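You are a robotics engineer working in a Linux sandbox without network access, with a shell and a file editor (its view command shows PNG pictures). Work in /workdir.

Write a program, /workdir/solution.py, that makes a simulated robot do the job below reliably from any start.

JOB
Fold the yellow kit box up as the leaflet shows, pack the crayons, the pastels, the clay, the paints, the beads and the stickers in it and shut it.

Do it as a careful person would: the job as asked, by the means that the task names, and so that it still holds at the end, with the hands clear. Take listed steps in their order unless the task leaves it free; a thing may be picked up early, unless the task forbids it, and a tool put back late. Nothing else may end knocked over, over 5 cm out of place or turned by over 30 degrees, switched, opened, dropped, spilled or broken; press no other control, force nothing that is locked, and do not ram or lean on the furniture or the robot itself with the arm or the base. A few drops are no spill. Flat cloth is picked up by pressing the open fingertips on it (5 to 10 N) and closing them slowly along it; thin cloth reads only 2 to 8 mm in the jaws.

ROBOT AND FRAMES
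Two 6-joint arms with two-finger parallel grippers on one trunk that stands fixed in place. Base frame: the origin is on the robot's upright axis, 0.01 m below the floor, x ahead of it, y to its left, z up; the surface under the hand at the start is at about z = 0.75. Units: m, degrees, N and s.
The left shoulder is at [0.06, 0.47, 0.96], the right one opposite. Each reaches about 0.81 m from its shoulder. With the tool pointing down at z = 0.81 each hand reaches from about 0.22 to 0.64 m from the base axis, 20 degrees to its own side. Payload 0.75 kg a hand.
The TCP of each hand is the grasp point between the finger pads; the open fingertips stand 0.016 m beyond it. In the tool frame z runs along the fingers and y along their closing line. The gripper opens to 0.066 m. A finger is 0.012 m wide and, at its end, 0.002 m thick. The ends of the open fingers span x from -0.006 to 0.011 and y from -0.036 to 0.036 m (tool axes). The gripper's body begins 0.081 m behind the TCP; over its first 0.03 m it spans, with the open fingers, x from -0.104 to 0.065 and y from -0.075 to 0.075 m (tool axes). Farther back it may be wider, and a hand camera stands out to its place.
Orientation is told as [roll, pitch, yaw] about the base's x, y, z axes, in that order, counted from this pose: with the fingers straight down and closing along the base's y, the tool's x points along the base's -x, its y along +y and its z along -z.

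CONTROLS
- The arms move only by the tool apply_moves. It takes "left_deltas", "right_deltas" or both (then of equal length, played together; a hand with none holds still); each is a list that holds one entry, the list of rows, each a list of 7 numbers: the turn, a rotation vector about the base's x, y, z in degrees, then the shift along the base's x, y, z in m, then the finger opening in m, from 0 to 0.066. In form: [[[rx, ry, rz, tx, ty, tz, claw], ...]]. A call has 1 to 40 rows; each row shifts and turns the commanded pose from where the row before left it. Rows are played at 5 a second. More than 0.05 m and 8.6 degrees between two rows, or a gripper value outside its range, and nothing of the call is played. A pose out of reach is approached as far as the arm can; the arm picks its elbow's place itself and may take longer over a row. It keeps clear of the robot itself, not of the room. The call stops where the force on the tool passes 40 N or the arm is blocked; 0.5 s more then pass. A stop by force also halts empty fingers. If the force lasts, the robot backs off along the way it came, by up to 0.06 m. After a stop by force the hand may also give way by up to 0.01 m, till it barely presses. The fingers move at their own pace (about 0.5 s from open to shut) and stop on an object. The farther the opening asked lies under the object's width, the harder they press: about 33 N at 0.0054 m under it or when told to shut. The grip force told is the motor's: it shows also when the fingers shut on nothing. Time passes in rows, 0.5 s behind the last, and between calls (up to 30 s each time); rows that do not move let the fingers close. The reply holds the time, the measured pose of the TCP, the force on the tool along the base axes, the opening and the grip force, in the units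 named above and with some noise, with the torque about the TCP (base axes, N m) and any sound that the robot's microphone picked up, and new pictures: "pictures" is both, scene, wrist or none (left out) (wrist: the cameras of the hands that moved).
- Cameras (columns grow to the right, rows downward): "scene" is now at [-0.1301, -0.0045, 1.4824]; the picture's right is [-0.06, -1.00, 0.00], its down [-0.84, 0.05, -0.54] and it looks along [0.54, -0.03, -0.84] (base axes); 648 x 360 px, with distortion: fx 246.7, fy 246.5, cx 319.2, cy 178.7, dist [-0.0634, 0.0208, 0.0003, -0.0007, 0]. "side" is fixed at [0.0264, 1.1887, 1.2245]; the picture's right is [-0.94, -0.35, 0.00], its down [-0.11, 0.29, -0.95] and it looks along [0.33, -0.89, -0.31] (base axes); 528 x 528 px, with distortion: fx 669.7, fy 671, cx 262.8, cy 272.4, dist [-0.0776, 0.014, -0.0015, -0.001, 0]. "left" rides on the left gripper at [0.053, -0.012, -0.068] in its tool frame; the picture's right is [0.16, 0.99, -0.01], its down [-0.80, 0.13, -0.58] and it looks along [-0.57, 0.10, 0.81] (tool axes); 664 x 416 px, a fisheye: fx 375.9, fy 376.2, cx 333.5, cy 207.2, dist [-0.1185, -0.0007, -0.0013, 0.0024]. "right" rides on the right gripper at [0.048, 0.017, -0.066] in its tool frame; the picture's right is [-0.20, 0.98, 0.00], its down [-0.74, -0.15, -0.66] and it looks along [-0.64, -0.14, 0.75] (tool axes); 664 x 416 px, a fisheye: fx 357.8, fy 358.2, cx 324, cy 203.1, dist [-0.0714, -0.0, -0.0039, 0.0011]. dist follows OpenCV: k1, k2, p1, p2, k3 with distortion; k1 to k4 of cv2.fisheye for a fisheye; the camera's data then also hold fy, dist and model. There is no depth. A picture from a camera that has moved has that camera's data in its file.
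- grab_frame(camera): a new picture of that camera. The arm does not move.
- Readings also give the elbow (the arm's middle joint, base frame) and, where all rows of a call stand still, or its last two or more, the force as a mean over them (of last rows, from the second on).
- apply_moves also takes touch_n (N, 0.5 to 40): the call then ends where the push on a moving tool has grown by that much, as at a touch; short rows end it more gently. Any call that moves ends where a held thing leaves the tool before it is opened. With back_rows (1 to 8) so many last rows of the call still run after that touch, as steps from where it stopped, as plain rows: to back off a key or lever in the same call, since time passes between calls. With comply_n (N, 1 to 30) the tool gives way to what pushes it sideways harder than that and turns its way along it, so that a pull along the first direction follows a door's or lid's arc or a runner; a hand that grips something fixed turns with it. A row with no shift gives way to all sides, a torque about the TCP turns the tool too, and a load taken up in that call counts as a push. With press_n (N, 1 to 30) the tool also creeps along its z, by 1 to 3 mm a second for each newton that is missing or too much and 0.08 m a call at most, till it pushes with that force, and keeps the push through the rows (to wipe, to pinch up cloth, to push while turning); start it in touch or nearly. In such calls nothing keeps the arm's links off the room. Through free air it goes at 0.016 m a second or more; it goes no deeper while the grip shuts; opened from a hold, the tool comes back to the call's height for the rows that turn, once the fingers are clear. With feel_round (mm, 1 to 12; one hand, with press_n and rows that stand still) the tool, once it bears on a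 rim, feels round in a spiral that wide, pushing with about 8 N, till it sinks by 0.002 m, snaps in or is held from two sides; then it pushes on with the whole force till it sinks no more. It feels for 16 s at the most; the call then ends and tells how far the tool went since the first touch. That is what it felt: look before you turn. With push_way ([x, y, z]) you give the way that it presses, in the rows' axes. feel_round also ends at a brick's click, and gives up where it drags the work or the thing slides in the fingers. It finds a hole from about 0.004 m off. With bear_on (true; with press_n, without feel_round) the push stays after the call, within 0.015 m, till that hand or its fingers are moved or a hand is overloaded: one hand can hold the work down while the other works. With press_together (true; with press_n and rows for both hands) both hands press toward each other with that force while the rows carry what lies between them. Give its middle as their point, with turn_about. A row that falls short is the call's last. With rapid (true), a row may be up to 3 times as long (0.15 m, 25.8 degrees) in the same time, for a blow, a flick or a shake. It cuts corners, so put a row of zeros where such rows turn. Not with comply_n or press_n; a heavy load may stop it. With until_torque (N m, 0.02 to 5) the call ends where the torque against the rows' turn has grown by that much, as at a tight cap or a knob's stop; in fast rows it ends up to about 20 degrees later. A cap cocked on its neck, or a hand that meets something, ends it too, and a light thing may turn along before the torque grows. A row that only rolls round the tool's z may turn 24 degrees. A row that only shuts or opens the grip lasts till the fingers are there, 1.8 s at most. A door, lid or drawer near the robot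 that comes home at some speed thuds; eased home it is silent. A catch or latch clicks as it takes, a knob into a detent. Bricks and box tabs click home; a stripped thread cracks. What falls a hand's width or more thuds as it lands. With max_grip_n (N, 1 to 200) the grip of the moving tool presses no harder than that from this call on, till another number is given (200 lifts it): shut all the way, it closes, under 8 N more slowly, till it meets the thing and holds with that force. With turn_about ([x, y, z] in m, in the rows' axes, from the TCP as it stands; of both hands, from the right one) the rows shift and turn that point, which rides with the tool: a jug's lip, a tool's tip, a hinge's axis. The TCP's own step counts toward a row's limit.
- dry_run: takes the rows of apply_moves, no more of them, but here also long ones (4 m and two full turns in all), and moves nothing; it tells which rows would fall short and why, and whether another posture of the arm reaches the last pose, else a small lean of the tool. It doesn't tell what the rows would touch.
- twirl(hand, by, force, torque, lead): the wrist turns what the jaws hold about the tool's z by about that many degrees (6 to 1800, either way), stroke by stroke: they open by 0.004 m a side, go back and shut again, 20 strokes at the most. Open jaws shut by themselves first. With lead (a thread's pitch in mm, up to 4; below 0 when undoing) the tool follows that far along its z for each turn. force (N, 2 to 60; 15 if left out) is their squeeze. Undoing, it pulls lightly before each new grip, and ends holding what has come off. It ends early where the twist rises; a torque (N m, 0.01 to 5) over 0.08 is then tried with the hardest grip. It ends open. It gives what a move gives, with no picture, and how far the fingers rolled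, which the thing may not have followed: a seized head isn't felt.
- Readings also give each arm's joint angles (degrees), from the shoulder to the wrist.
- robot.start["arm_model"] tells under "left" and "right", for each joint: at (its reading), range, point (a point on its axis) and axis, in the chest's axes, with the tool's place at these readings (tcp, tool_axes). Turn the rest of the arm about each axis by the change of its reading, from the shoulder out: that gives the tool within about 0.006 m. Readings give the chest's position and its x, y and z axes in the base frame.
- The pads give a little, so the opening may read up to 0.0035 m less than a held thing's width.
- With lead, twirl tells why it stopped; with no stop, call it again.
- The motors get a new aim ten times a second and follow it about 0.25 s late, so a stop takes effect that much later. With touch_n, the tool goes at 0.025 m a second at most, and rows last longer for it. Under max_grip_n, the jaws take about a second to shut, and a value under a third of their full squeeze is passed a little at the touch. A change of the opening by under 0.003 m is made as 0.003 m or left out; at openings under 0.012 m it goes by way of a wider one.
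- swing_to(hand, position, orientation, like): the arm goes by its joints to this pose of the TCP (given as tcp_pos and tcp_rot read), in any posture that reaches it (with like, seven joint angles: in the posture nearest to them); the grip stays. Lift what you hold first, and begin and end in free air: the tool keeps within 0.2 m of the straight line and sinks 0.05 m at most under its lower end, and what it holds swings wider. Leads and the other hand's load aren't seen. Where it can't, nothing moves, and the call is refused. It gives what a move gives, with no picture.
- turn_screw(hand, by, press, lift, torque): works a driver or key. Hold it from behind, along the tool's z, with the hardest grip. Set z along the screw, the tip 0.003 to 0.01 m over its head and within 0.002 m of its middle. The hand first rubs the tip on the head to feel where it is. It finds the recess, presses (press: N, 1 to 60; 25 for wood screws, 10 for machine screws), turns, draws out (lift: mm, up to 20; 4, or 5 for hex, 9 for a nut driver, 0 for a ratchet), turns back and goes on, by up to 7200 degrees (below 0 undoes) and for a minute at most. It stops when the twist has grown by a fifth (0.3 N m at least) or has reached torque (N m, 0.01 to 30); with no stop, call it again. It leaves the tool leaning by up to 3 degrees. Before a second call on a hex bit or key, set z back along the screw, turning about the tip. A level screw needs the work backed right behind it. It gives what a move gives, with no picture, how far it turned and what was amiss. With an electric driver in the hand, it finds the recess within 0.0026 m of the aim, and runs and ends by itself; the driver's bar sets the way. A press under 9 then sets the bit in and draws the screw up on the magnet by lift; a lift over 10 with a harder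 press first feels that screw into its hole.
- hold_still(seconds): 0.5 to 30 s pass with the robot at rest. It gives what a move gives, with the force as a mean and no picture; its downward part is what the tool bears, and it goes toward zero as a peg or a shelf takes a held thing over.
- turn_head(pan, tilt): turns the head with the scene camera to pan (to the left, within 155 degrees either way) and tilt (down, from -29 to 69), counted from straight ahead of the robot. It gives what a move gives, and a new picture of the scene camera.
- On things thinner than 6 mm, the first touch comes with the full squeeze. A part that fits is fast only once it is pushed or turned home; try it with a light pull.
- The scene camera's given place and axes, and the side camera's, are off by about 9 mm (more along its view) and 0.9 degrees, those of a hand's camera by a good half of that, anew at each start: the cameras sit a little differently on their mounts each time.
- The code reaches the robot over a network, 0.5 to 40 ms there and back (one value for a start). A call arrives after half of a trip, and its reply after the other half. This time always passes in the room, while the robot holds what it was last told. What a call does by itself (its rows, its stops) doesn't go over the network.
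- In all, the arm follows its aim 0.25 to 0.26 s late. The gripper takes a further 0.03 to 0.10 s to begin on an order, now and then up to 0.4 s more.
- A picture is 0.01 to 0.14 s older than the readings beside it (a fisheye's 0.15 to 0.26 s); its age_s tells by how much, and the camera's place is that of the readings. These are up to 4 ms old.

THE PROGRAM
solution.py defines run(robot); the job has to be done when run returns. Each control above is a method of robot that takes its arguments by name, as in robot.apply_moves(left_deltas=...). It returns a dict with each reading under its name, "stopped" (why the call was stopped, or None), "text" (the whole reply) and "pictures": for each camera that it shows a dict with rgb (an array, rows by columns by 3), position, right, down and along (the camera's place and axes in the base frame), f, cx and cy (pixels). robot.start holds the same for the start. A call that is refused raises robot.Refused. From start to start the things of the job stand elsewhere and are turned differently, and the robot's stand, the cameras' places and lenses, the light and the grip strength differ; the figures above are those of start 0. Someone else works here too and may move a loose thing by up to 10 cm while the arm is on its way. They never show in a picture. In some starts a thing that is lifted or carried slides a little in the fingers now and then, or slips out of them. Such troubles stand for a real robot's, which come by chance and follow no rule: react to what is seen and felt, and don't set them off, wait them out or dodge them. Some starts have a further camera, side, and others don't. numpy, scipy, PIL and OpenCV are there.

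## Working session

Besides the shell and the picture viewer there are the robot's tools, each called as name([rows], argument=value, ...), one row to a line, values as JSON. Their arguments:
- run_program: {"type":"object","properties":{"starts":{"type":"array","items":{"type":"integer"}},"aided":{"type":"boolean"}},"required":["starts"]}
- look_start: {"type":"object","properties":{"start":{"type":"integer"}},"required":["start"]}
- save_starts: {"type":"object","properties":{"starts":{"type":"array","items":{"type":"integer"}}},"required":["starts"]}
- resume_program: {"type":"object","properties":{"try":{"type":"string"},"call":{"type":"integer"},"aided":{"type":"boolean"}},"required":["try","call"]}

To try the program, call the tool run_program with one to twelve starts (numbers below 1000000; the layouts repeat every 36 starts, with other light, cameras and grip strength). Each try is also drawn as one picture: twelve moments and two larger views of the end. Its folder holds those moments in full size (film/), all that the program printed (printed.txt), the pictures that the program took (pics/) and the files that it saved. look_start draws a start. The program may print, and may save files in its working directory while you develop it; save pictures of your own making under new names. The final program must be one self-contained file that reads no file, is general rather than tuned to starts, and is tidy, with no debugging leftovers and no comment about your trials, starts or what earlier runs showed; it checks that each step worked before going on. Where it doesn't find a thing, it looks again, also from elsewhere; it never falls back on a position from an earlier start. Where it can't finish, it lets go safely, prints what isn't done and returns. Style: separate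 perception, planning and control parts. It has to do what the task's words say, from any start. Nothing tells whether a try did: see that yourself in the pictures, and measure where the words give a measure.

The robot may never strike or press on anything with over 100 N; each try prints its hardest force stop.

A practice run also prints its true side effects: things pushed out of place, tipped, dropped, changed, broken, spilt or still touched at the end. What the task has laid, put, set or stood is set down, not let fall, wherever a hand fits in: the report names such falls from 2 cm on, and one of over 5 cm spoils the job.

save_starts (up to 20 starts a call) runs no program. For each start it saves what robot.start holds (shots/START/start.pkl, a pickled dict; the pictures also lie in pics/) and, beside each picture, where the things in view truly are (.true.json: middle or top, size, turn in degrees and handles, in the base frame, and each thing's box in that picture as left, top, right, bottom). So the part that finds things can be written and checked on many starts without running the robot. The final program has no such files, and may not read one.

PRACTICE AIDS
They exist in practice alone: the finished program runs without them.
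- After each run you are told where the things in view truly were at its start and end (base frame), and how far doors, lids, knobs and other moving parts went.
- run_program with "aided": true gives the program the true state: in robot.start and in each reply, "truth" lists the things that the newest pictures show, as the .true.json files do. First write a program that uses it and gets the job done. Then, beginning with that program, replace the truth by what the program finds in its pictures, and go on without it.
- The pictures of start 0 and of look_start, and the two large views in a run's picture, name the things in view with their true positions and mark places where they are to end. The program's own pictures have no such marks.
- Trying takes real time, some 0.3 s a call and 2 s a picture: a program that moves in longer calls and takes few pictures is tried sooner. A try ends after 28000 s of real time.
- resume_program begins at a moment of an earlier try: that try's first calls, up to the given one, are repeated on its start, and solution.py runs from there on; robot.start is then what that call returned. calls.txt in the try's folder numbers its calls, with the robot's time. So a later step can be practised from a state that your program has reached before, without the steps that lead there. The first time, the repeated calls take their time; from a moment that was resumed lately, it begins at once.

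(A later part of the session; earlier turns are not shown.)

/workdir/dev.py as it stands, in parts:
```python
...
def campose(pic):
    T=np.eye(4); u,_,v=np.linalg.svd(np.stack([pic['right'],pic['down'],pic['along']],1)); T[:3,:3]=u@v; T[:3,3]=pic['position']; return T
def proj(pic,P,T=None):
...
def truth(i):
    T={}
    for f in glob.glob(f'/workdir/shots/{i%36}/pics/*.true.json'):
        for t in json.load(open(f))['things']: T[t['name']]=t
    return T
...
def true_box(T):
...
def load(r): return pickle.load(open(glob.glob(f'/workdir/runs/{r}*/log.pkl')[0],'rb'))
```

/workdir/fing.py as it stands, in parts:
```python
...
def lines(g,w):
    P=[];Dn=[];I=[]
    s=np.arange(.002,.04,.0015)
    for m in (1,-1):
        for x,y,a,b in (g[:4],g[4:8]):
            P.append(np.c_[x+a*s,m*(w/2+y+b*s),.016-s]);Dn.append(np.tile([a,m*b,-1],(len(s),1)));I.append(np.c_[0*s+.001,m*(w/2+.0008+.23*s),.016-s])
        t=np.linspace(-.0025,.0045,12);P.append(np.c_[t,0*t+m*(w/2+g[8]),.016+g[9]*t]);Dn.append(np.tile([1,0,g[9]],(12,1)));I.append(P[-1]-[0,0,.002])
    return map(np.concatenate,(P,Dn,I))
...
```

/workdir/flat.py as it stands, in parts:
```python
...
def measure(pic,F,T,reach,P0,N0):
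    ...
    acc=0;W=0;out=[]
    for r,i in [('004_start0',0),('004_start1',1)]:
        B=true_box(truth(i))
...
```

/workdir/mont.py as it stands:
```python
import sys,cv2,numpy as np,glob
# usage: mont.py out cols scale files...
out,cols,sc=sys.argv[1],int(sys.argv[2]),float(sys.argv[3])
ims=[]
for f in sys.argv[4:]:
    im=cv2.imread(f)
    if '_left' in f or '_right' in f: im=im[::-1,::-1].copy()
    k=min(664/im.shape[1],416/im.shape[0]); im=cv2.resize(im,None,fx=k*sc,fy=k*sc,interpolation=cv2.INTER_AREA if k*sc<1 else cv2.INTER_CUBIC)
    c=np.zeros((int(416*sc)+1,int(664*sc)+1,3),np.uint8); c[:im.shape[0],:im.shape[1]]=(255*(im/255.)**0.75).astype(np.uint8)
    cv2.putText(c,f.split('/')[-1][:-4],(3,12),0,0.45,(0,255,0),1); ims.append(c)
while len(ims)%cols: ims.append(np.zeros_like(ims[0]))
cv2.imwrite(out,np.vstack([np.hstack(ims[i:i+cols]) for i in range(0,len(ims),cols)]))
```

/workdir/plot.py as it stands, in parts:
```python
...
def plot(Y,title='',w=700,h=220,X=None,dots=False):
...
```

View /workdir/v/m.png

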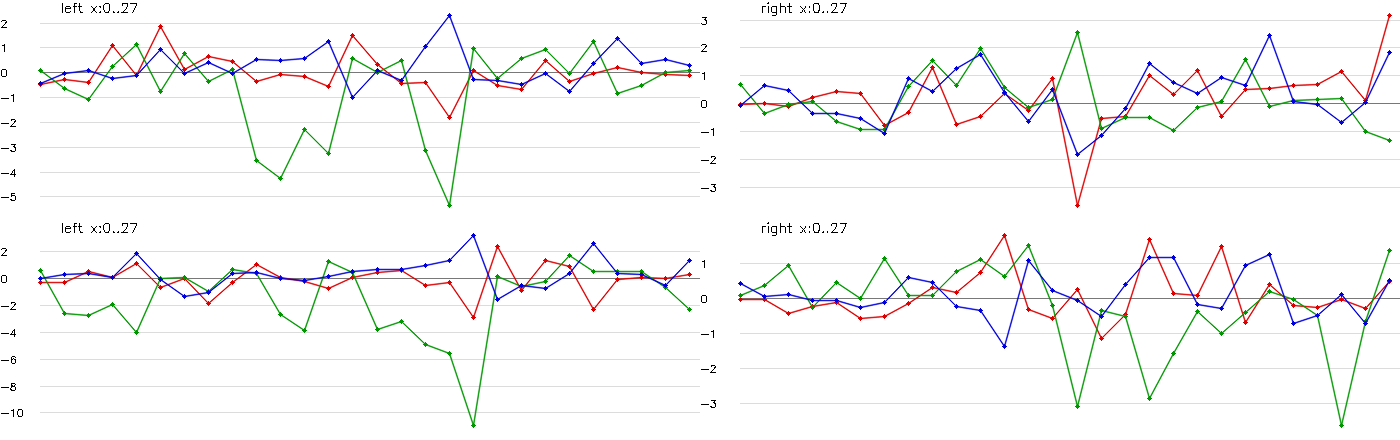

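```bash
cd /workdir
cat > src/10_geometry.py <<'E'
"""Folds the yellow kit box, packs the six packs into it and shuts it."""
from collections import namedtuple

import cv2
import numpy as np
from scipy.spatial.transform import Rotation

# ======================================================================================
# Geometry
# ======================================================================================
DEG = np.pi / 180
MM = 0.001
X, Y, Z = np.eye(3)
HANDS = ("left", "right")


class Failure(Exception):
    """A step that cannot be done or did not work."""


def unit(v):
    v = np.asarray(v, float)
    return v / (np.linalg.norm(v, axis=-1, keepdims=True) + 1e-12)


def wrap(angle):
    return (angle + np.pi) % (2 * np.pi) - np.pi


def rotation(vector):
    return cv2.Rodrigues(np.asarray(vector, float))[0]


def rotation_vector(matrix):
    return Rotation.from_matrix(matrix).as_rotvec()


def pose(position=(0, 0, 0), axes=np.eye(3)):
    result = np.eye(4)
    result[:3, :3], result[:3, 3] = axes, position
    return result


def small_pose(twist):
    """Pose from a rotation vector followed by a shift."""
    return pose(twist[3:], rotation(twist[:3]))


def inverse(frame):
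    return pose(-frame[:3, :3].T @ frame[:3, 3], frame[:3, :3].T)


def transform(frame, points):
    return np.asarray(points, float) @ frame[:3, :3].T + frame[:3, 3]


def turn_about(point, axis, angle):
    axes = rotation(np.asarray(axis) * angle)
    return pose(point - axes @ point, axes)


def blend(start, end, share):
    turn = rotation_vector(end[:3, :3] @ start[:3, :3].T)
    return pose(start[:3, 3] + share * (end[:3, 3] - start[:3, 3]), rotation(share * turn) @ start[:3, :3])


def separation(start, end):
    """Distance and angle between two poses."""
    return (np.linalg.norm(end[:3, 3] - start[:3, 3]),
            np.linalg.norm(rotation_vector(end[:3, :3] @ start[:3, :3].T)))


E
cat > src/20_arm.py <<'E'
# ======================================================================================
# Model of the arms
# ======================================================================================
OPEN = 0.066
TOOL_DOWN = np.diag([-1.0, 1.0, -1.0])
TIP = pose((0.0027, 0, 0.016))  # middle of the fingertips in the tool frame
UPPER_ARM = np.array([0.05955, 0, 0.3])
FOREARM = 0.3
WRIST_TO_TCP = 0.1997
JOINT_RANGE = DEG * np.array([[-175, -104, 2, -175, -105, -175], [175, 70, 178, 175, 126, 175]])
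JOINT_STIFFNESS = np.array([150.0, 265, 227, 78, 37, 10.4])  # N m / rad
SAG_PER_LOAD = DEG * np.array([0, 2.57, 1.70, 3.59, 3.22, 0])
FRICTION = DEG * np.array([0.06, -0.06, 0.11, 0.15, 0.17, 0.18])
FRICTION_PER_LOAD = DEG * np.array([0, 2.01, 0.79, 1.72, 1.07, 0])


class Kinematics:
    """The nominal chain of one arm, as its readings have it."""

    def __init__(self, hand):
        self.hand = hand
        self.mirror = -1 if hand == "left" else 1
        self.shoulder = np.array([0.06, -0.47 * self.mirror, 0.96])

    def chain(self, q):
        """The TCP's pose, and a point and the direction of each joint's axis."""
        frames = [rotation(Z * q[0])]
        for axis, angle in zip((Y, Y, Z, Y, Z), q[1:]):
            frames.append(frames[-1] @ rotation(axis * angle))
        elbow = self.shoulder + frames[1] @ UPPER_ARM
        wrist = elbow + frames[2][:, 2] * FOREARM
        points = np.array([self.shoulder, self.shoulder, elbow, wrist, wrist, wrist])
        axes = np.array([frame[:, column] for frame, column in zip(frames, (2, 1, 1, 2, 1, 2))])
        return pose(wrist + frames[5][:, 2] * WRIST_TO_TCP, frames[5]), points, axes

    def forward(self, q):
        return self.chain(q)[0]

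    def solve(self, tcp, near=None):
        """Joint angles for a TCP pose, or None when it is out of reach."""
        wrist = tcp[:3, 3] - tcp[:3, 2] * WRIST_TO_TCP - self.shoulder
        upper, kink = np.linalg.norm(UPPER_ARM), np.arctan2(UPPER_ARM[0], UPPER_ARM[2])
        cosine = (wrist @ wrist - upper ** 2 - FOREARM ** 2) / (2 * upper * FOREARM)
        if abs(cosine) > 1:
            return None
        bend = np.arccos(cosine)
        waist = np.arctan2(wrist[1], wrist[0])
        lift = (np.arctan2(np.hypot(*wrist[:2]), wrist[2]) - kink
                - np.arctan2(FOREARM * np.sin(bend), upper + FOREARM * cosine))
        rest = (rotation(Z * waist) @ rotation(Y * (lift + bend + kink))).T @ tcp[:3, :3]
        q = np.array([waist, lift, bend + kink, np.arctan2(rest[1, 2], rest[0, 2]),
                      np.arccos(np.clip(rest[2, 2], -1, 1)), np.arctan2(rest[2, 1], -rest[2, 0])])
        if near is None:
            return q
        flipped = q * [1, 1, 1, 1, -1, 1] + [0, 0, 0, np.pi, 0, np.pi]
        return min((near + wrap(option - near) for option in (q, flipped)), key=lambda o: np.abs(o - near).sum())

    def read_tcp(self, reply):
        axes = Rotation.from_euler("xyz", reply[self.hand + "_tcp_rot"], degrees=True).as_matrix()
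        return pose(reply[self.hand + "_tcp_pos"], axes @ TOOL_DOWN)

    def read_joints(self, reply):
        """The joint readings, sharpened by the finer reading of the TCP."""
        signs = [self.mirror, 1, 1, self.mirror, 1, self.mirror]
        coarse = DEG * np.array(reply[self.hand + "_joint angles"])[[0, 1, 3, 4, 5, 6]] * signs
        fine = self.solve(self.read_tcp(reply), coarse)
        return coarse if fine is None else fine

    def gravity_load(self, q):
        """The arm's own weight on each joint, as a lever in metres."""
        tcp, points, axes = self.chain(q)
        hand = 0.0784 * tcp[:3, 2] - 0.0026 * tcp[:3, 0]
        forearm = hand + points[3] - points[2]
        upper = points[2] - points[1]
        whole = forearm + 0.783 * upper - 0.111 * np.cross(axes[1], upper)
        levers = np.array([whole, whole, forearm, hand, hand, hand])
        return axes[:, 1] * levers[:, 0] - axes[:, 0] * levers[:, 1]

    def deflection(self, q, force):
        """How far the joints' aims must lead for the fingertips to push with a force."""
        tcp, points, axes = self.chain(q)
        return np.cross(axes, (tcp @ TIP)[:3, 3] - points) @ force / JOINT_STIFFNESS


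def finger_section(height, width):
    """Corners of the finger on the tool's +y side at a height above its tip."""
    near, far = 0.00764 + 0.204 * height, -0.00218 - 0.356 * height
    inner, outer = width / 2 + 0.0974 * height, width / 2 + 0.00174 + 0.427 * min(height, 0.058)
    return np.array([[x, y, 0.016 - height] for x, y in ((near, outer), (near, inner), (far, inner), (far, outer))])


E
cat > src/30_box.py <<'E'
# ======================================================================================
# Model of the box: origin under the middle of its floor, x to its right side, y to its back
# ======================================================================================
CARD = 0.003
HALF_WIDTH, HALF_DEPTH, WALL = 0.0965, 0.0915, 0.05
EAR_CREASE = 0.0883
Panel = namedtuple("Panel", "parent pivot axis outline creases")


def make_panels():
    """The blank's panels as they lie flat. `creases` numbers the outline's edges that are not cut."""
    def symmetric(half):
        return half + [(-x, y) for x, y in half[::-1]]

    panels = {
        "floor": Panel(None, (0, 0), X, symmetric([(0.0965, -0.0915), (0.0965, 0.0915)]), (0, 1, 2, 3)),
        "front wall": Panel("floor", (0, -0.0915), -X, symmetric([(0.097, -0.1415), (0.097, -0.0915)]), (1, 3)),
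        "wall top": Panel("front wall", (0, -0.1415), -X, symmetric([(0.094, -0.1485), (0.094, -0.1415)]), (1, 3)),
        "inner wall": Panel("wall top", (0, -0.1485), -X, symmetric(
            [(0.036, -0.195), (0.038, -0.1975), (0.068, -0.1975), (0.07, -0.195), (0.0905, -0.195),
             (0.0935, -0.1485)]), (5,)),
        "back wall": Panel("floor", (0, 0.0915), X, symmetric([(0.097, 0.0915), (0.097, 0.1417)]), (1, 3)),
        "lid": Panel("back wall", (0, 0.1417), X, symmetric([(0.094, 0.1417), (0.094, 0.3148)]), (0, 1, 2, 3)),
        "lid flap": Panel("lid", (0, 0.3148), X, symmetric([(0.09, 0.3148), (0.0785, 0.357)]), (3,)),
    }
    sided = {
        "side": Panel("floor", (0.0965, 0), -Y, [(0.0965, -0.0883), (0.1465, -0.0883), (0.1465, 0.0883),
                                                 (0.0965, 0.0883)], (0, 2, 3)),
        "front ear": Panel("side", (0.122, -0.0883), -X, [(0.1, -0.0883), (0.1, -0.1465), (0.135, -0.1465),
                                                          (0.1447, -0.127), (0.1447, -0.0883)], (4,)),
        "back ear": Panel("side", (0.122, 0.0883), X, [(0.145, 0.0883), (0.145, 0.125), (0.135, 0.1445),
                                                       (0.1, 0.1445), (0.1, 0.0883)], (4,)),
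        "lid wing": Panel("lid", (0.092, 0.228), -Y, [(0.094, 0.147), (0.108, 0.153), (0.122, 0.168),
                                                      (0.1365, 0.193), (0.1367, 0.291), (0.094, 0.3088)], (5,)),
    }
    for side, sign in (("right", 1), ("left", -1)):
        for name, panel in sided.items():
            panels[f"{side} {name}"] = Panel(
                f"{side} side" if panel.parent == "side" else panel.parent, (sign * panel.pivot[0], panel.pivot[1]),
                panel.axis * [1, sign, 1], [(sign * x, y) for x, y in panel.outline], panel.creases)
    return {name: panel._replace(pivot=np.array([*panel.pivot, CARD / 2]),
                                 outline=np.array([[x, y, CARD / 2] for x, y in panel.outline]))
            for name, panel in panels.items()}


PANELS = make_panels()
NAMES = list(PANELS)
HINGES = NAMES[1:]


def panel_frames(angles):
    """For each panel, the pose that carries it from the flat blank to its folded place."""
    frames = {"floor": np.eye(4)}
    for name in HINGES:
        panel = PANELS[name]
        frames[name] = frames[panel.parent] @ turn_about(panel.pivot, panel.axis, angles.get(name, 0.0))
    return frames


def sample_edges(step=0.004):
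    """Points along the cut edges: place, outward direction and the panel's number."""
    points, outwards, owners = [], [], []
    for number, panel in enumerate(PANELS.values()):
        for edge, (start, end) in enumerate(zip(panel.outline, np.roll(panel.outline, -1, 0))):
            length = np.linalg.norm(end - start)
            if edge in panel.creases or length < 0.008:
                continue
            outward = np.cross(unit(end - start), Z)
            outward *= np.sign(outward @ (start - panel.outline.mean(0)))
            for along in np.linspace(0.003, length - 0.003, max(1, int(length / step))):
                points.append(start + unit(end - start) * along)
                outwards.append(outward)
                owners.append(number)
    return np.array(points), np.array(outwards), np.array(owners)


EDGE_POINTS, EDGE_OUTWARDS, EDGE_OWNERS = sample_edges()


E
cat > src/40_vision.py <<'E'
# ======================================================================================
# Perception: pictures
# ======================================================================================
class View:
    """One picture with its lens and the state of the arms when it was taken."""

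    def __init__(self, camera, picture, joints, widths):
        self.camera, self.lens, self.joints, self.widths = camera, picture, joints, widths
        self.rgb = cv2.GaussianBlur(np.asarray(picture["rgb"], np.float32), (0, 0), 0.8)
        self.brightness = self.rgb.mean(2)
        self.warmth = self.rgb[..., 0] - self.rgb[..., 2]
        self.yellowness = self.warmth / (3 * self.brightness + 30)
        left, _, right = np.linalg.svd(np.stack([picture[axis] for axis in ("right", "down", "along")], 1))
        self.given_pose = pose(picture["position"], left @ right)

    def pixels(self, local):
        """Where points given in the camera's frame show in the picture."""
        k = self.lens["dist"]
        if self.lens["model"] == "fisheye":
            radius = np.hypot(local[..., 0], local[..., 1]) + 1e-12
            angle = np.minimum(np.arctan2(radius, local[..., 2]), 1.5)
            square = angle ** 2
            scale = angle * (1 + square * (k[0] + square * (k[1] + square * (k[2] + square * k[3])))) / radius
            x, y = local[..., 0] * scale, local[..., 1] * scale
        else:
            depth = np.maximum(local[..., 2], 1e-3)
            a, b = local[..., 0] / depth, local[..., 1] / depth
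            square = np.minimum(a * a + b * b, 4)
            scale = 1 + square * (k[0] + square * (k[1] + square * k[4]))
            x = a * scale + 2 * k[2] * a * b + k[3] * (square + 2 * a * a)
            y = b * scale + k[2] * (square + 2 * b * b) + 2 * k[3] * a * b
        return np.stack([self.lens["f"] * x + self.lens["cx"], self.lens["fy"] * y + self.lens["cy"]], -1)

    def project(self, eye, points):
        return self.pixels((points - eye[:3, 3]) @ eye[:3, :3])

    def edge_pixels(self, eye, points, tangents, outwards):
        """Pixels of points on an edge, and the edge's outward normals in the picture."""
        pixels = self.project(eye, points)
        along = self.project(eye, points + MM * tangents) - pixels
        normals = unit(along[..., ::-1] * [1, -1])
        facing = np.sum((self.project(eye, points + MM * outwards) - pixels) * normals, -1, keepdims=True)
        return pixels, normals * np.where(facing < 0, -1, 1)


def sample(image, pixels):
    grid = np.asarray(pixels, np.float32)
    if grid.ndim == 2:
        return sample(image, grid[:, None])[:, 0]
    if not grid.size:
        return np.zeros(grid.shape[:2] + image.shape[2:], image.dtype)
    return cv2.remap(image, grid, None, cv2.INTER_LINEAR, borderValue=0)


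class Profiles:
    """Short lines across an expected edge, sampled every half pixel."""

    def __init__(self, pixels, normals, reach):
        steps = np.arange(-reach - 3, reach + 3.1, 0.5)
        self.offsets = steps[6:-6]
        self.grid = pixels[:, None] + normals[:, None] * steps[None, :, None]

    def flanks(self, image):
        values = sample(image, self.grid)
        return values[:, :-12], values[:, 12:]

    def slope(self, image):
        values = sample(image, self.grid)
        return values[:, 8:-4] - values[:, 4:-8]

    def peak(self, strength, allowed):
        """Which lines have an allowed peak, and its offset in pixels."""
        rows = np.arange(len(strength))
        best = np.clip(np.argmax(strength * allowed, 1), 1, strength.shape[1] - 2)
        before, top, after = (strength[rows, best + shift] for shift in (-1, 0, 1))
        found = allowed[rows, best] & (top >= before) & (top >= after) & (top > 0)
        return found, self.offsets[best] + 0.25 * (before - after) / np.minimum(before - 2 * top + after, -1e-6)


def finger_edges(width):
    """The fingers' outline as the hand's own camera sees it: points, tangents, outward directions."""
    sections = np.array([finger_section(height, width) for height in np.arange(0.002, 0.04, 0.0015)])
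    end = np.linspace([-0.001, width / 2, 0.016], [0.005, width / 2, 0.016], 12)
    points, tangents, outwards = [end], [np.tile(X, (12, 1))], [np.tile(Z, (12, 1))]
    for corner in (0, 2):
        points.append(sections[:, corner])
        tangents.append(unit(np.gradient(sections[:, corner], axis=0)))
        outwards.append(unit(sections[:, corner] - sections.mean(1)))
    return [np.concatenate(part + [half * [1, -1, 1] for half in part]) for part in (points, tangents, outwards)]


def fit_mount(view, mount):
    """Corrects a hand camera's pose in the tool frame by the outline of the open fingers."""
    edges = finger_edges(view.widths[view.camera])
    value = view.rgb.max(2)
    _, normals = view.edge_pixels(mount, *edges)
    shifts = MM * np.mgrid[-12:13, -12:13, -24:25:3].reshape(3, -1).T
    pixels = view.pixels(transform(inverse(mount), edges[0][::3]) - shifts[:, None])
    soft = cv2.GaussianBlur(np.log(value + 20), (0, 0), 2)
    contrast = sample(soft, pixels + 4 * normals[::3]) - sample(soft, pixels - 4 * normals[::3])
    twist = np.r_[0, 0, 0, shifts[np.argmax(contrast.sum(1))]]
    prior = np.diag(np.repeat([0.3 * DEG, 10 * MM], 3) ** -2.0)
    for reach in (10, 6, 4, 3, 3):
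        pixels, normals = view.edge_pixels(mount @ small_pose(twist), *edges)
        profiles = Profiles(pixels, normals, reach)
        inside, outside = profiles.flanks(value)
        found, offsets = profiles.peak(profiles.slope(value), (inside < 0.6 * outside) & (inside < 90))
        slopes = np.stack([np.sum((view.project(mount @ small_pose(twist + step), edges[0]) - pixels) * normals, 1)
                           for step in 1e-6 * np.eye(6)], 1) / 1e-6
        weighted = slopes.T * found / np.hypot(1, 4 * offsets / reach)
        twist += np.linalg.solve(weighted @ slopes + prior, weighted @ (offsets * found) - prior @ twist)
    return mount @ small_pose(twist)


E
cat > src/45_estimate.py <<'E'
# ======================================================================================
# Perception: where the arms, the cameras and the box truly are
# ======================================================================================
TABLE_GUESS = 0.745


class World:
    """Joint estimate, with covariance, of the arms' errors, the cameras' errors and the box's state."""

    SPREADS = {
        **{f"{hand} joints": DEG * np.array([1, 1, 1, 2.5, 2.5, 2.5]) for hand in HANDS},
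        **{f"{hand} base": np.repeat([0.4 * DEG, 3 * MM], 3) for hand in HANDS},
        **{f"{hand} camera": np.repeat([0.2 * DEG, 0.2 * MM], 3) for hand in HANDS},
        "scene camera": np.array([0.7 * DEG] * 3 + [6 * MM, 6 * MM, 14 * MM]),
        "box": np.array([0.02 * DEG, 0.02 * DEG, 3 * DEG, 20 * MM, 20 * MM, 12 * MM]),
        "hinges": np.full(len(HINGES), 0.01 * DEG),
    }
    VIEW_SPREAD = np.repeat([0.12 * DEG, 0.5 * MM], 3)

    def __init__(self, kinematics):
        self.kinematics, self.mounts, self.slots = kinematics, {}, {}
        size = 0
        for name, spread in self.SPREADS.items():
            self.slots[name] = np.arange(size, size + len(spread))
            size += len(spread)
        self.state = np.zeros(size)
        self.covariance = np.diag(np.concatenate(list(self.SPREADS.values())) ** 2)

    def part(self, name):
        return self.state[self.slots[name]]

    @property
    def box(self):
        roll, pitch, yaw, *position = self.part("box")
        return pose(position, rotation(Z * yaw) @ rotation([roll, pitch, 0]))

    @property
    def angles(self):
        return dict(zip(HINGES, self.part("hinges")))

    def base(self, hand):
        shoulder = pose(self.kinematics[hand].shoulder)
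        return shoulder @ small_pose(self.part(hand + " base")) @ inverse(shoulder)

    def tip(self, hand, q):
        """True pose of the fingertips at the given joint readings."""
        return self.base(hand) @ self.kinematics[hand].forward(q + self.part(hand + " joints")) @ TIP

    def joints_for(self, hand, tip, near=None):
        """The joint readings at which the fingertips truly have this pose, or None."""
        q = self.kinematics[hand].solve(inverse(self.base(hand)) @ tip @ inverse(TIP), near)
        return None if q is None else q - self.part(hand + " joints")

    def eye(self, view):
        if view.camera not in HANDS:
            return view.given_pose @ small_pose(self.part("scene camera"))
        return (self.tip(view.camera, view.joints[view.camera]) @ small_pose(self.part(view.camera + " camera"))
                @ inverse(TIP) @ self.mounts[view.camera])

    def panel_poses(self):
        return self.box @ np.array(list(panel_frames(self.angles).values()))

    def twists(self, measure, slots):
        """How the poses that `measure` returns move with each state variable, as 4x4 rates."""
        back = np.linalg.inv(measure())
        rates = []
        for slot in slots:
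            self.state[slot] += 1e-6
            rates.append((measure() @ back - np.eye(4)) / 1e-6)
            self.state[slot] -= 1e-6
        return np.array(rates)

    def camera_slots(self, view):
        kinds = ("joints", "base", "camera") if view.camera in HANDS else ("camera",)
        return np.concatenate([self.slots[f"{view.camera} {kind}"] for kind in kinds])

    def refine(self, views, match, reaches, guesses=None):
        """Fits the state to the box's edges in the views; returns the number of edge points that agree."""
        size = len(self.state)
        start, slack = self.state.copy(), np.zeros((len(views), 6))
        prior = np.diag(np.r_[np.zeros(size), np.tile(self.VIEW_SPREAD, len(views)) ** -2.0])
        prior[:size, :size] = np.linalg.inv(self.covariance)
        box_slots = np.r_[self.slots["box"], self.slots["hinges"]]
        for round_number, reach in enumerate(reaches):
            information = prior.copy()
            pull = prior @ np.r_[start - self.state, -slack.ravel()]
            poses, box_rates, agreeing = self.panel_poses(), self.twists(self.panel_poses, box_slots), []
            for number, view in enumerate(views):
                eye = self.eye(view) @ small_pose(slack[number])
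                guessed = guesses is not None and round_number < len(reaches) // 2
                points, owners, seen, normals = match(view, self.box @ guesses[number] if guessed else eye, poses, reach)
                pixels = view.project(eye, points)
                errors = np.sum((seen - pixels) * normals, 1)
                gradient = np.stack([np.sum((view.project(eye, points + 1e-5 * axis) - pixels) * normals, 1)
                                     for axis in (X, Y, Z)], 1) / 1e-5
                full = np.c_[points, np.ones(len(points))]
                slopes = np.zeros((len(points), len(pull)))
                slopes[:, box_slots] = np.einsum("ni,knij,nj->nk", gradient, box_rates[:, owners, :3], full)
                slots = self.camera_slots(view)
                eye_rates = self.twists(lambda: self.eye(view), slots)
                slopes[:, slots] = -np.einsum("ni,kij,nj->nk", gradient, eye_rates[:, :3], full)
                slopes[:, size + 6 * number:size + 6 * number + 6] = -np.c_[
                    np.cross(points - eye[:3, 3], gradient) @ eye[:3, :3], gradient @ eye[:3, :3]]
                scale = 50 if guessed else reach / 3
                weighted = slopes.T / (1 + (errors / scale) ** 2)
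                information += weighted @ slopes
                pull += weighted @ errors
                agreeing.append(int(np.sum(np.abs(errors) < 1.2)))
            step = np.linalg.solve(information, pull)
            self.state += step[:size]
            slack += step[size:].reshape(-1, 6)
        self.covariance = np.linalg.inv(information)[:size, :size]
        self.slack = slack
        return agreeing


def match_outline(view, eye, poses, reach):
    """Finds the cut edges where the card shows against the table."""
    frames = poses[EDGE_OWNERS]
    points = np.einsum("nij,nj->ni", frames[:, :3, :3], EDGE_POINTS) + frames[:, :3, 3]
    outwards = np.einsum("nij,nj->ni", frames[:, :3, :3], EDGE_OUTWARDS)
    faces, sight = frames[:, :3, 2], eye[:3, 3] - points
    towards = np.sign(np.sum(faces * sight, 1)) * np.where(np.sum(outwards * sight, 1) > 0, -0.2, 0.5)
    points = points + faces * CARD * towards[:, None]
    pixels, normals = view.edge_pixels(eye, points, np.cross(faces, outwards), outwards)
    profiles = Profiles(pixels, normals, reach)
    card, table = profiles.flanks(view.yellowness)
    inside, outside = profiles.flanks(view.brightness)
    allowed = ((card > 0.14) & (table < 0.06) & (inside > 45) & (outside > 40)
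               & (outside > 0.45 * inside) & (inside > 0.55 * outside))
    found, offsets = profiles.peak(-profiles.slope(view.warmth), allowed)
    found &= ~SLIT
    return points[found], EDGE_OWNERS[found], (pixels + normals * offsets[:, None])[found], normals[found]


SLIT = (np.abs(np.abs(EDGE_POINTS[:, 0]) - 0.0985) < 0.002) & (np.abs(EDGE_POINTS[:, 1]) < 0.146)


def card_evidence(view, blur):
    """+1 where the picture shows card, -1 where it shows something else that is lit, else 0."""
    evidence = np.where(view.brightness > 45, np.where(view.yellowness > 0.14, 1, -1), 0)
    return cv2.GaussianBlur(evidence.astype(np.float32), (0, 0), blur)


def outline_probes():
    """Points just inside and just outside the flat blank, and the evidence expected at them."""
    points, outwards = EDGE_POINTS[~SLIT][::4], EDGE_OUTWARDS[~SLIT][::4]
    return np.r_[points - 0.01 * outwards, points + 0.01 * outwards], np.repeat([1.0, -1.0], len(points))


def search_blank(view, eye):
    """Rough place of the flat blank on the table: (score, x, y, yaw)."""
    cell = 0.005
    grid = np.mgrid[-0.2:1.1:cell, -0.8:0.8:cell].transpose(1, 2, 0)
    plan = sample(card_evidence(view, 1), view.project(eye, np.dstack([grid, np.full(grid.shape[:2], TABLE_GUESS)])))
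    probes, expected = outline_probes()
    best = (-np.inf,)
    for yaw in np.arange(0, 360, 2) * DEG:
        kernel = np.zeros((161, 161), np.float32)
        cells = np.round((probes @ rotation(Z * yaw).T)[:, :2] / cell).astype(int) + 80
        np.add.at(kernel, tuple(cells.T), expected / len(expected))
        scores = cv2.filter2D(plan, -1, kernel, borderType=cv2.BORDER_CONSTANT)
        best = max(best, (scores.max(), *grid[np.unravel_index(np.argmax(scores), scores.shape)], yaw))
    return best


def align_to_blank(view, eye):
    """A camera's pose in the frame of the flat blank, from a guess that may be degrees off."""
    probes, expected = outline_probes()
    turns = DEG * np.mgrid[-12:13, -12:13, -8:9:2].reshape(3, -1).T
    pixels = view.pixels(transform(inverse(eye), probes) @ Rotation.from_rotvec(turns).as_matrix())
    eye = eye @ pose(axes=rotation(turns[np.argmax(sample(card_evidence(view, 3), pixels) @ expected)]))
    flat = np.tile(np.eye(4), (len(PANELS), 1, 1))
    damping = np.diag(np.repeat([1 * DEG, 5 * MM], 3) ** -2.0)
    for reach in (16, 16, 12, 12, 8, 8, 5, 3):
        points, _, seen, normals = match_outline(view, eye, flat, reach)
        pixels = view.project(eye, points)
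        errors = np.sum((seen - pixels) * normals, 1)
        slopes = np.stack([np.sum((view.project(eye @ small_pose(step), points) - pixels) * normals, 1)
                           for step in 1e-6 * np.eye(6)], 1) / 1e-6
        weighted = slopes.T / (1 + (2 * errors / reach) ** 2)
        eye = eye @ small_pose(np.linalg.solve(weighted @ slopes + damping, weighted @ errors))
    return eye


E
cat > lib.py <<'E'
import os; os.environ['OMP_NUM_THREADS']=os.environ['OPENBLAS_NUM_THREADS']='1'
import glob,pickle,json,sys,time
for f in sorted(glob.glob('/workdir/src/[0-9]*.py')): exec(compile(open(f).read(),f,'exec'))
np.set_printoptions(precision=2,suppress=True,linewidth=200)
from dev import truth,true_box,shot
from plot import plot,grid
KIN={h:Kinematics(h) for h in HANDS}
def views_of(e,cams=('left','right','scene')):
    return [View(c,p,{h:KIN[h].read_joints(e) for h in HANDS},{h:e[h+'_width'] for h in HANDS}) for c,p in e.get('pictures',{}).items() if c in cams]
E
cat > t1.py <<'E'
from lib import *
for r,i in [('004_start0',0),('004_start1',1)]:
    L=pickle.load(open(f'runs/{r}/log.pkl','rb'));t0=time.time()
    w=World(KIN);V=views_of(L[0])
    for v in V:
        if v.camera in HANDS: w.mounts[v.camera]=fit_mount(v,inverse(KIN[v.camera].read_tcp(L[0]))@v.given_pose)
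        else: s=search_blank(v,v.given_pose);w.state[w.slots['box']]=[0,0,s[3],s[1],s[2],TABLE_GUESS];print(np.array(s))
    for e in L[1:]: V+=views_of(e)
    g=[align_to_blank(v,inverse(w.box)@w.eye(v)) for v in V];print(time.time()-t0)
    print(w.refine(V,match_outline,(4,4,4,8,5,3,3),g),time.time()-t0)
    for k in w.slots: 
        if k!='hinges': print(k,w.part(k)/(DEG if 'joints' in k else np.repeat([DEG,MM],3)))
    print((w.slack/np.repeat([DEG,MM],3)).std(0),true_box(truth(i))[:3,3]*1e3)
    E=[]
    for v,s in zip(V,w.slack):
        if v.camera in HANDS: t=np.linalg.inv(w.mounts[v.camera])@TIP[:,3];E.append((inverse(w.box)@w.eye(v)@(small_pose(s)-np.eye(4))@t)[:3]*1e3)
    print(np.std(E,0),np.abs(E).max(0))
    pickle.dump((w.state,w.covariance,w.mounts),open(f'cal{i}.pkl','wb'))
E
python3 t1.py
```

```text
[0.8613 0.51   0.01   2.9322]
5.166614532470703
[374, 295, 306, 205, 223, 216, 250, 167, 201, 213, 211, 189, 190, 238, 224, 233, 173, 183, 218, 167, 183, 120, 191, 210, 256, 219, 134, 180, 165, 136, 156, 220, 219, 209, 137, 152, 190, 136, 188, 151, 197, 205, 191, 177, 188, 125, 170, 226, 214, 150, 124, 161, 178, 172, 167, 221, 153, 166, 193, 385] 7.387591361999512
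left joints [-0.4488  0.2436 -0.4179  3.6274  0.5806 -1.1343]
right joints [-0.0473  0.5483 -0.2575  2.0805 -2.552  -1.973 ]
left base [-0.0236 -0.2461 -0.0718  0.5688 -0.288  -4.2132]
right base [-0.2747 -0.4022 -0.0075  1.26   -0.4048  4.988 ]
left camera [ 0.0818 -0.2337 -0.0046  0.7116 -0.0581 -0.1751]
right camera [ 0.0607 -0.0574 -0.012   0.7834 -0.0117 -0.1781]
scene camera [ 0.7179  0.3441 -0.2868 -2.5108  8.4962 -0.8597]
box [ -0.0041  -0.0041 168.6731 507.0499   8.1956 750.5839]
[0.0849 0.0975 0.146  0.4215 0.4745 0.7235] [501.2548   3.5605 749.7778]
[0.6044 0.6364 0.5575] [3.0857 1.445  1.8275]
[ 0.9173  0.45   -0.015   3.3161]
5.283651828765869
[367, 243, 238, 199, 191, 190, 121, 136, 168, 151, 148, 171, 187, 216, 204, 185, 156, 170, 194, 193, 120, 96, 166, 193, 179, 181, 138, 91, 152, 167, 133, 236, 230, 242, 190, 145, 151, 164, 202, 163, 146, 169, 171, 105, 143, 141, 201, 188, 134, 161, 150, 146, 143, 169, 205, 158, 206, 184, 221, 383] 7.118231296539307
left joints [-0.6902  0.0579 -0.1315  1.5707 -2.3327 -1.0458]
right joints [-0.7643  0.4997  0.0696  1.2096  1.1907  1.2763]
left base [-0.0004 -0.1025 -0.1104 -1.1462 -3.4977 -2.1128]
right base [-0.3298 -0.7798 -0.1222  2.8683 -0.4158  2.6333]
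left camera [ 0.0437  0.0334  0.0013  0.7006 -0.1658 -0.1371]
right camera [-0.1436 -0.2626 -0.0096  0.432   0.3788 -0.0733]
scene camera [  0.5521   0.4643   0.3501 -15.5691   5.231   -0.89  ]
box [ -0.0047  -0.0027 190.4267 444.1923  -5.0238 750.2533]
[0.0987 0.1166 0.1522 0.4528 0.4328 0.6645] [439.4675  -0.3608 748.6667]
[0.456  0.7103 0.4978] [1.0701 1.7296 1.842 ]
```

```bash
cd /workdir; cat > src/60_control.py <<'E'
# ======================================================================================
# Control
# ======================================================================================
FAST, MEDIUM, SLOW = 0.035, 0.012, 0.005  # metres a row
Waypoint = namedtuple("Waypoint", "tip width pace force", defaults=(None, MEDIUM, np.zeros(3)))
Row = namedtuple("Row", "q width force")


class Servo:
    """Leads one soft arm's command by its sag and its friction, so that the joints arrive where they should."""

    def __init__(self, kinematics, reply):
        self.kinematics = kinematics
        self.read(reply)
        self.target = Row(self.q, OPEN, np.zeros(3))
        self.lean, self.bias = np.zeros(6), np.zeros(6)
        self.command = kinematics.forward(self.aim(self.q))

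    def read(self, reply):
        self.q = self.kinematics.read_joints(reply)
        self.width = reply[self.kinematics.hand + "_width"]

    def aim(self, q):
        load = self.kinematics.gravity_load(q)
        return q - SAG_PER_LOAD * load + self.lean * (FRICTION + FRICTION_PER_LOAD * np.abs(load)) + self.bias

    def loaded(self, row):
        return row.q + self.kinematics.deflection(row.q, row.force)

    def advance(self, row):
        """The robot's row of seven numbers that leads on to this target."""
        self.lean = np.clip(self.lean + (self.loaded(row) - self.loaded(self.target)) / (0.04 * DEG), -1, 1)
        self.bias *= np.exp(-np.abs(row.q - self.target.q)[:5].max() / (40 * DEG))
        command = self.kinematics.forward(self.aim(self.loaded(row)))
        turn = rotation_vector(command[:3, :3] @ self.command[:3, :3].T) / DEG
        deltas = np.r_[turn, command[:3, 3] - self.command[:3, 3], row.width]
        self.target, self.command = row, command
        return deltas

    def correct(self):
        """Learns from where the joints came to rest in free air."""
        error = self.target.q - self.q
        off = np.abs(error) > DEG * np.array([0.08, 0.08, 0.12, 0.2, 0.2, 0.5])
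        self.bias += np.clip(error, -DEG, DEG) * off * np.where(error * self.lean > 0, 0.8, 0.3)
        self.lean = np.sign(error) * off

    def recover(self):
        """After a stop the robot has put its command back to where the arm stands."""
        self.target = Row(self.q, self.target.width, np.zeros(3))
        self.lean, self.bias = np.zeros(6), np.zeros(6)
        self.command = self.kinematics.forward(self.aim(self.q))


class Arms:
    """Moves the fingertips of both hands along true paths and takes pictures."""

    def __init__(self, robot, world):
        self.robot, self.world = robot, world
        self.servos = {hand: Servo(world.kinematics[hand], robot.start) for hand in HANDS}

    def tip(self, hand):
        return self.world.tip(hand, self.servos[hand].q)

    def target(self, hand):
        return self.world.tip(hand, self.servos[hand].target.q)

    def miss(self, hand):
        return self.tip(hand)[:3, 3] - self.target(hand)[:3, 3]

    def views(self, reply):
        joints = {hand: servo.q for hand, servo in self.servos.items()}
        widths = {hand: servo.width for hand, servo in self.servos.items()}
        return [View(camera, picture, joints, widths) for camera, picture in reply["pictures"].items()
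                if camera != "side"]

    def look(self, *cameras):
        return [view for camera in cameras for view in self.views(self.robot.grab_frame(camera=camera))]

    def play(self, rows, rest=0, **options):
        """Plays equally long lists of rows, one for each hand that moves."""
        deltas = np.array([[self.servos[hand].advance(row) for row in part + part[-1:] * rest]
                           for hand, part in rows.items()])
        size = np.maximum(np.linalg.norm(deltas[..., :3], axis=2) / 8.5, np.linalg.norm(deltas[..., 3:6], axis=2) / 0.049)
        pieces = np.maximum(np.ceil(size.max(0)), 1).astype(int)
        deltas[..., :6] /= pieces[None, :, None]
        deltas = np.round(np.repeat(deltas, pieces, 1), 9)
        for first in range(0, deltas.shape[1], 40):
            lists = {hand + "_deltas": [part[first:first + 40].tolist()] for hand, part in zip(rows, deltas)}
            reply = self.robot.apply_moves(**lists, **options)
            for servo in self.servos.values():
                servo.read(reply)
            if reply["stopped"]:
                for hand in rows:
                    self.servos[hand].recover()
                raise Failure(reply["stopped"])

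    def move(self, paths, rest=0, **options):
        """Follows straight lines through waypoints; the hands reach their n-th waypoints together."""
        rows = {hand: [self.servos[hand].target] for hand in paths}
        for leg in zip(*paths.values()):
            starts = [self.world.tip(hand, rows[hand][-1].q) for hand in paths]
            count = 1
            for start, goal in zip(starts, leg):
                distance, angle = separation(start, goal.tip)
                count = max(count, int(np.ceil(max(distance / goal.pace, angle / min(7 * DEG, 8 * goal.pace)) - 0.2)))
            for hand, start, goal in zip(paths, starts, leg):
                before = rows[hand][-1]
                for share in np.arange(1, count + 1) / count:
                    q = self.world.joints_for(hand, blend(start, goal.tip, share), rows[hand][-1].q)
                    if q is None or np.any(q < JOINT_RANGE[0]) or np.any(q > JOINT_RANGE[1]):
                        raise Failure(f"the {hand} hand cannot reach its way")
                    rows[hand].append(Row(q, before.width if goal.width is None else goal.width,
                                          before.force + share * (goal.force - before.force)))
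        self.play({hand: part[1:] for hand, part in rows.items()}, rest, **options)

    def swing(self, goals, rest=0):
        """Moves by the joints; `goals` holds joint angles and an opening for each hand that moves."""
        starts = {hand: self.servos[hand].target.q for hand in goals}
        count = 2
        for hand, (q, _) in goals.items():
            tips = [self.world.tip(hand, between) for between in np.linspace(starts[hand], q, 9)]
            distance, angle = 8 * np.max([separation(a, b) for a, b in zip(tips, tips[1:])], 0)
            count = max(count, int(np.ceil(max(distance / 0.042, angle / (8 * DEG)))))
        self.play({hand: [Row(between, width, np.zeros(3)) for between in np.linspace(starts[hand], q, count + 1)[1:]]
                   for hand, (q, width) in goals.items()}, rest)

    def settle(self, *hands, within=1.5 * MM):
        """Works off what is left of the hands' errors in free air."""
        for _ in range(4):
            off = [hand for hand in hands if np.linalg.norm(self.miss(hand)) > within]
            if not off:
                return
            for hand in off:
                self.servos[hand].correct()
            self.play({hand: [self.servos[hand].target] for hand in off}, rest=1)


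E
cat > src/devwrap.py <<'E'
import pickle, time, base64, traceback
np.set_printoptions(precision=1, suppress=True, linewidth=200)
class Recorder:
    """dev only: logs every call and checkpoints"""
    def __init__(s, robot, n0=0):
        s.r = robot; s.start = robot.start; s.Refused = robot.Refused; s.n = n0; s.log = []; s.marks = {}; s.ctx = None; s.truth = robot.start.get('truth'); s.lines = []
        s.rec('start', {}, robot.start)
    def rec(s, name, kw, res):
        e = {k: v for k, v in res.items() if k not in ('pictures', 'text')}
        e['pictures'] = {c: {k: v for k, v in p.items() if k != 'rgb'} for c, p in res.get('pictures', {}).items()}
        e['extra'] = [l for l in res['text'].split('\n') if not l.startswith(('left', 'right', 'chest', 'head', 'time', 'taken'))]
        e.update(n=s.n, call=name, kw=kw)
        if e['extra']: s.say('   !', e['extra'])
        if s.ctx:
            a = s.ctx; e['state'] = a.world.state.copy(); e['mounts'] = dict(a.world.mounts)
            e['servo'] = {h: dict(q=v.q, w=v.width, target=tuple(v.target), lean=v.lean.copy(), bias=v.bias.copy(), command=v.command) for h, v in a.servos.items()}
        if res.get('truth'): s.truth = res['truth']
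        if 'time_s' in res: s.last = res
        s.log.append(e)
    def say(s, *a): s.lines.append(f'[{s.n}] ' + ' '.join(map(str, a)))
    def __getattr__(s, name):
        def f(**kw):
            res = getattr(s.r, name)(**kw); s.n += 1; s.rec(name, kw, res); return res
        return f
    def mark(s, name, extra=None):
        a = s.ctx
        s.marks[name] = pickle.loads(pickle.dumps(dict(n=s.n, extra=extra, world=(a.world.state, a.world.covariance, a.world.mounts),
            servo={h: dict(q=v.q, width=v.width, target=tuple(v.target), lean=v.lean, bias=v.bias, command=v.command) for h, v in a.servos.items()})))
        s.say('== mark', name, 't', s.last['time_s'] if 'last' in s.__dict__ else '')
    def save(s):
        pickle.dump(dict(log=s.log, marks=s.marks), open('log.pkl', 'wb')); open('say.txt', 'w').write('\n'.join(s.lines) + '\n')
def restore(robot, M):
    rec = Recorder(robot, M.get('n', 0)); w = World({h: Kinematics(h) for h in HANDS})
    if 'world' in M: w.state, w.covariance, w.mounts = M['world']
    if 'servo' in M:
        a = Arms.__new__(Arms); a.robot, a.world, a.servos = rec, w, {}
        for h, d in M['servo'].items():
            v = Servo.__new__(Servo); v.__dict__.update(d, kinematics=w.kinematics[h], target=Row(*d['target'])); a.servos[h] = v
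    else: a = Arms(rec, w)
    rec.ctx = a
    global R; R = rec
    return a
def tell(tag, *hands):
    a = R.ctx; B = inverse(a.world.box)
    for h in hands:
        R.say(tag, h[0], 'at', transform(B, a.tip(h)[:3, 3]) / MM, 'miss', B[:3, :3] @ a.miss(h) / MM, 'F', np.round(B[:3, :3] @ R.last[h + '_wrist_force']).astype(int), 'w %.0f' % (a.servos[h].width / MM))
def short(n): return ''.join(x[0] for x in n.replace('yellow kit box ', '').split())
def snap(tag, *cams):
    for c in cams: R.grab_frame(camera=c)
    if R.truth:
        b = [t for t in R.truth if t['name'] == 'yellow kit box']
        R.say(tag, 'TRUE', *[(t['centre'], t['yaw'], t['tilt']) for t in b], ' '.join('%s=%.0f' % (short(t['name']), t['now']) for t in R.truth if 'now' in t))
def run(robot):
    a = restore(robot, pickle.loads(base64.b64decode(SAVED)))
    try: experiment(a, a.world)
    except Exception: R.say(traceback.format_exc()[-900:])
    finally: R.save()
E
cat > build.py <<'E'
import sys,glob,pickle,base64
# build.py exp.py [calN | run mark]
src=''.join(open(f).read() for f in sorted(glob.glob('src/[0-9]*.py')))
if len(sys.argv)>1:
    M={}
    if len(sys.argv)==3: M=dict(world=pickle.load(open(sys.argv[2]+'.pkl','rb')))
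    if len(sys.argv)==4:
        f=glob.glob(f'runs/{sys.argv[2]}*/log.pkl')[0]; M=dict(pickle.load(open(f,'rb'))['marks'][sys.argv[3]],name=sys.argv[3]); print('resume',f.split('/')[1],'call',M['n'])
    src+='\n\nSAVED=%r\n'%base64.b64encode(pickle.dumps(M)).decode()+open('src/devwrap.py').read()+open('src/'+sys.argv[1]).read()
compile(src,'s','exec'); open('solution.py','w').write(src.rstrip()+'\n')
E
cat > src/e4.py <<'E'
def tool(w, p, pointing, closing):
    z = unit(pointing); y = unit(np.array(closing) - z * (z @ closing))
    return w.box @ pose(np.array(p) * MM, np.stack([np.cross(y, z), y, z], 1))
def lean(d, a): return -Z * np.cos(a * DEG) - unit(d) * np.sin(a * DEG)
def experiment(a, w):
    Rb = w.box[:3, :3]
    H = lambda z: tool(w, (20, 70, z), lean((-.3, 1, 0), 25), (1, 0.3, 0))
    L = lambda x, z, t=42: tool(w, (x, -40, z), lean(X, t), X)
    for h, T in (('left', L(160, 60)), ('right', H(60))): R.say(w.joints_for(h, T) / DEG)
    a.swing({'left': (w.joints_for('left', L(160, 60)), 0), 'right': (w.joints_for('right', H(60)), OPEN)}); tell('over', *HANDS)
    a.move({'left': [Waypoint(L(156, 10))], 'right': [Waypoint(H(13))]}); tell('near', *HANDS)
    a.settle(*HANDS); tell('settled', *HANDS)
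    a.move({'left': [Waypoint(L(156, 0), pace=SLOW), Waypoint(L(156, 0), force=-3 * Z)], 'right': [Waypoint(H(3), pace=SLOW), Waypoint(H(3), force=-18 * Z)]}, rest=1); tell('down', *HANDS)
    snap('down', 'left', 'side'); R.mark('down')
    for x in (150, 146, 142, 138, 134):
        a.move({'left': [Waypoint(L(x, 0), pace=SLOW, force=-2 * Z)]}); tell('push', 'left')
    snap('pushed', 'left')
    for z in (3, 6, 10, 15, 20):
        a.move({'left': [Waypoint(L(134 - z / 4, z), pace=SLOW)]}); tell('lift', 'left')
    snap('lifted', 'left', 'right', 'side')
    for th in (35, 45, 55):
        r = np.array([np.cos(th * DEG), 0, np.sin(th * DEG)])
        a.move({'left': [Waypoint(L(96.5 + 50 * r[0], 50 * r[2]), pace=SLOW, force=-5 * Rb @ r)]}); tell('arc', 'left')
    snap('arc', 'left', 'right', 'side')
    a.move({'left': [Waypoint(L(165, 45))]}); tell('off', *HANDS)
    snap('off', 'left', 'side')
    R.hold_still(seconds=5); snap('later', 'left')
E
python3 build.py e4.py cal0
```

```text
(no output)
```

run_program(starts=[0], aided=true)

```text
start 0: the program ran to its end; ended at 33 s after 34 calls; force stops 0; side effects: kit box is still touched; picture: runs/006_start0/film.png
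truly, at the start (base frame, m): yellow kit box middle [0.501, 0.004, 0.751], turned 168.0 degrees; crayons middle [0.517, 0.389, 0.759], turned -29.0 degrees; yellow kit box inside top [0.501, 0.002, 0.753], turned 168.0 degrees; pastels middle [0.38, -0.4, 0.759], turned -83.0 degrees; clay middle [0.572, -0.48, 0.761], turned 84.0 degrees; paints middle [0.473, -0.439, 0.758], turned 89.0 degrees; beads middle [0.35, 0.239, 0.761], turned 116.0 degrees; stickers middle [0.608, 0.299, 0.758], turned -93.0 degrees; yellow kit box right front ear middle [0.407, 0.144, 0.751], turned to -0.0 degrees (shut 90.0, open 0.0); yellow kit box right side middle [0.382, 0.029, 0.751], turned to 0.0 degrees (shut 90.0, open 0.0); yellow kit box right lid wing middle [0.344, -0.199, 0.751], turned to 0.0 degrees (shut 90.0, open 0.0); yellow kit box right back ear middle [0.358, -0.085, 0.751], turned to 0.0 degrees (shut 90.0, open 0.0); yellow kit box lid middle [0.453, -0.22, 0.751], turned to 0.0 degrees (shut 90.0, open 0.0); yellow kit box back wall middle [0.477, -0.111, 0.751], turned to -0.0 degrees (shut 90.0, open 0.0); yellow kit box front wall middle [0.526, 0.118, 0.751], turned to -0.0 degrees (shut 90.0, open 0.0); yellow kit box wall top middle [0.532, 0.145, 0.751], turned to -0.0 degrees (shut 90.0, open 0.0)
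truly, at the end (base frame, m): yellow kit box middle [0.502, 0.003, 0.751], turned 168.0 degrees; crayons middle [0.517, 0.389, 0.759], turned -29.0 degrees; yellow kit box inside top [0.502, 0.001, 0.753], turned 168.0 degrees; pastels middle [0.38, -0.4, 0.759], turned -83.0 degrees; clay middle [0.572, -0.48, 0.761], turned 84.0 degrees; paints middle [0.473, -0.439, 0.758], turned 89.0 degrees; beads middle [0.35, 0.239, 0.761], turned 116.0 degrees; stickers middle [0.608, 0.299, 0.758], turned -93.0 degrees; yellow kit box back wall middle [0.477, -0.111, 0.751], turned to 0.0 degrees (shut 90.0, open 0.0); yellow kit box right side middle [0.383, 0.029, 0.751], turned to 0.0 degrees (shut 90.0, open 0.0); yellow kit box right front ear middle [0.409, 0.144, 0.751], turned to 0.0 degrees (shut 90.0, open 0.0); yellow kit box right back ear middle [0.358, -0.085, 0.751], turned to 0.0 degrees (shut 90.0, open 0.0); yellow kit box left back ear middle [0.596, -0.137, 0.751], turned to 0.0 degrees (shut 90.0, open 0.0); yellow kit box lid middle [0.453, -0.22, 0.751], turned to -0.0 degrees (shut 90.0, open 0.0); yellow kit box left side middle [0.621, -0.023, 0.751], turned to 0.0 degrees (shut 90.0, open 0.0); yellow kit box right lid wing middle [0.343, -0.199, 0.751], turned to 0.0 degrees (shut 90.0, open 0.0)
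truly, parts that move: yellow kit box right front ear turns from 90 (shut) to 0 (open) degrees: -0 at the start, -0 to -0 on the way, 0 at the end; yellow kit box right side turns from 90 (shut) to 0 (open) degrees: 0 at the start, 0 to 0 on the way, 0 at the end; yellow kit box right lid wing turns from 90 (shut) to 0 (open) degrees: 0 at the start, 0 to 0 on the way, 0 at the end; yellow kit box right back ear turns from 90 (shut) to 0 (open) degrees: 0 at the start, 0 to 0 on the way, 0 at the end; yellow kit box lid turns from 90 (shut) to 0 (open) degrees: 0 at the start, 0 to 0 on the way, -0 at the end; yellow kit box back wall turns from 90 (shut) to 0 (open) degrees: -0 at the start, -0 to -0 on the way, 0 at the end; yellow kit box front wall turns from 90 (shut) to 0 (open) degrees: -0 at the start, -0 to -0 on the way, -0 at the end; yellow kit box wall top turns from 90 (shut) to 0 (open) degrees: -0 at the start, -0 to -0 on the way, -0 at the end
```

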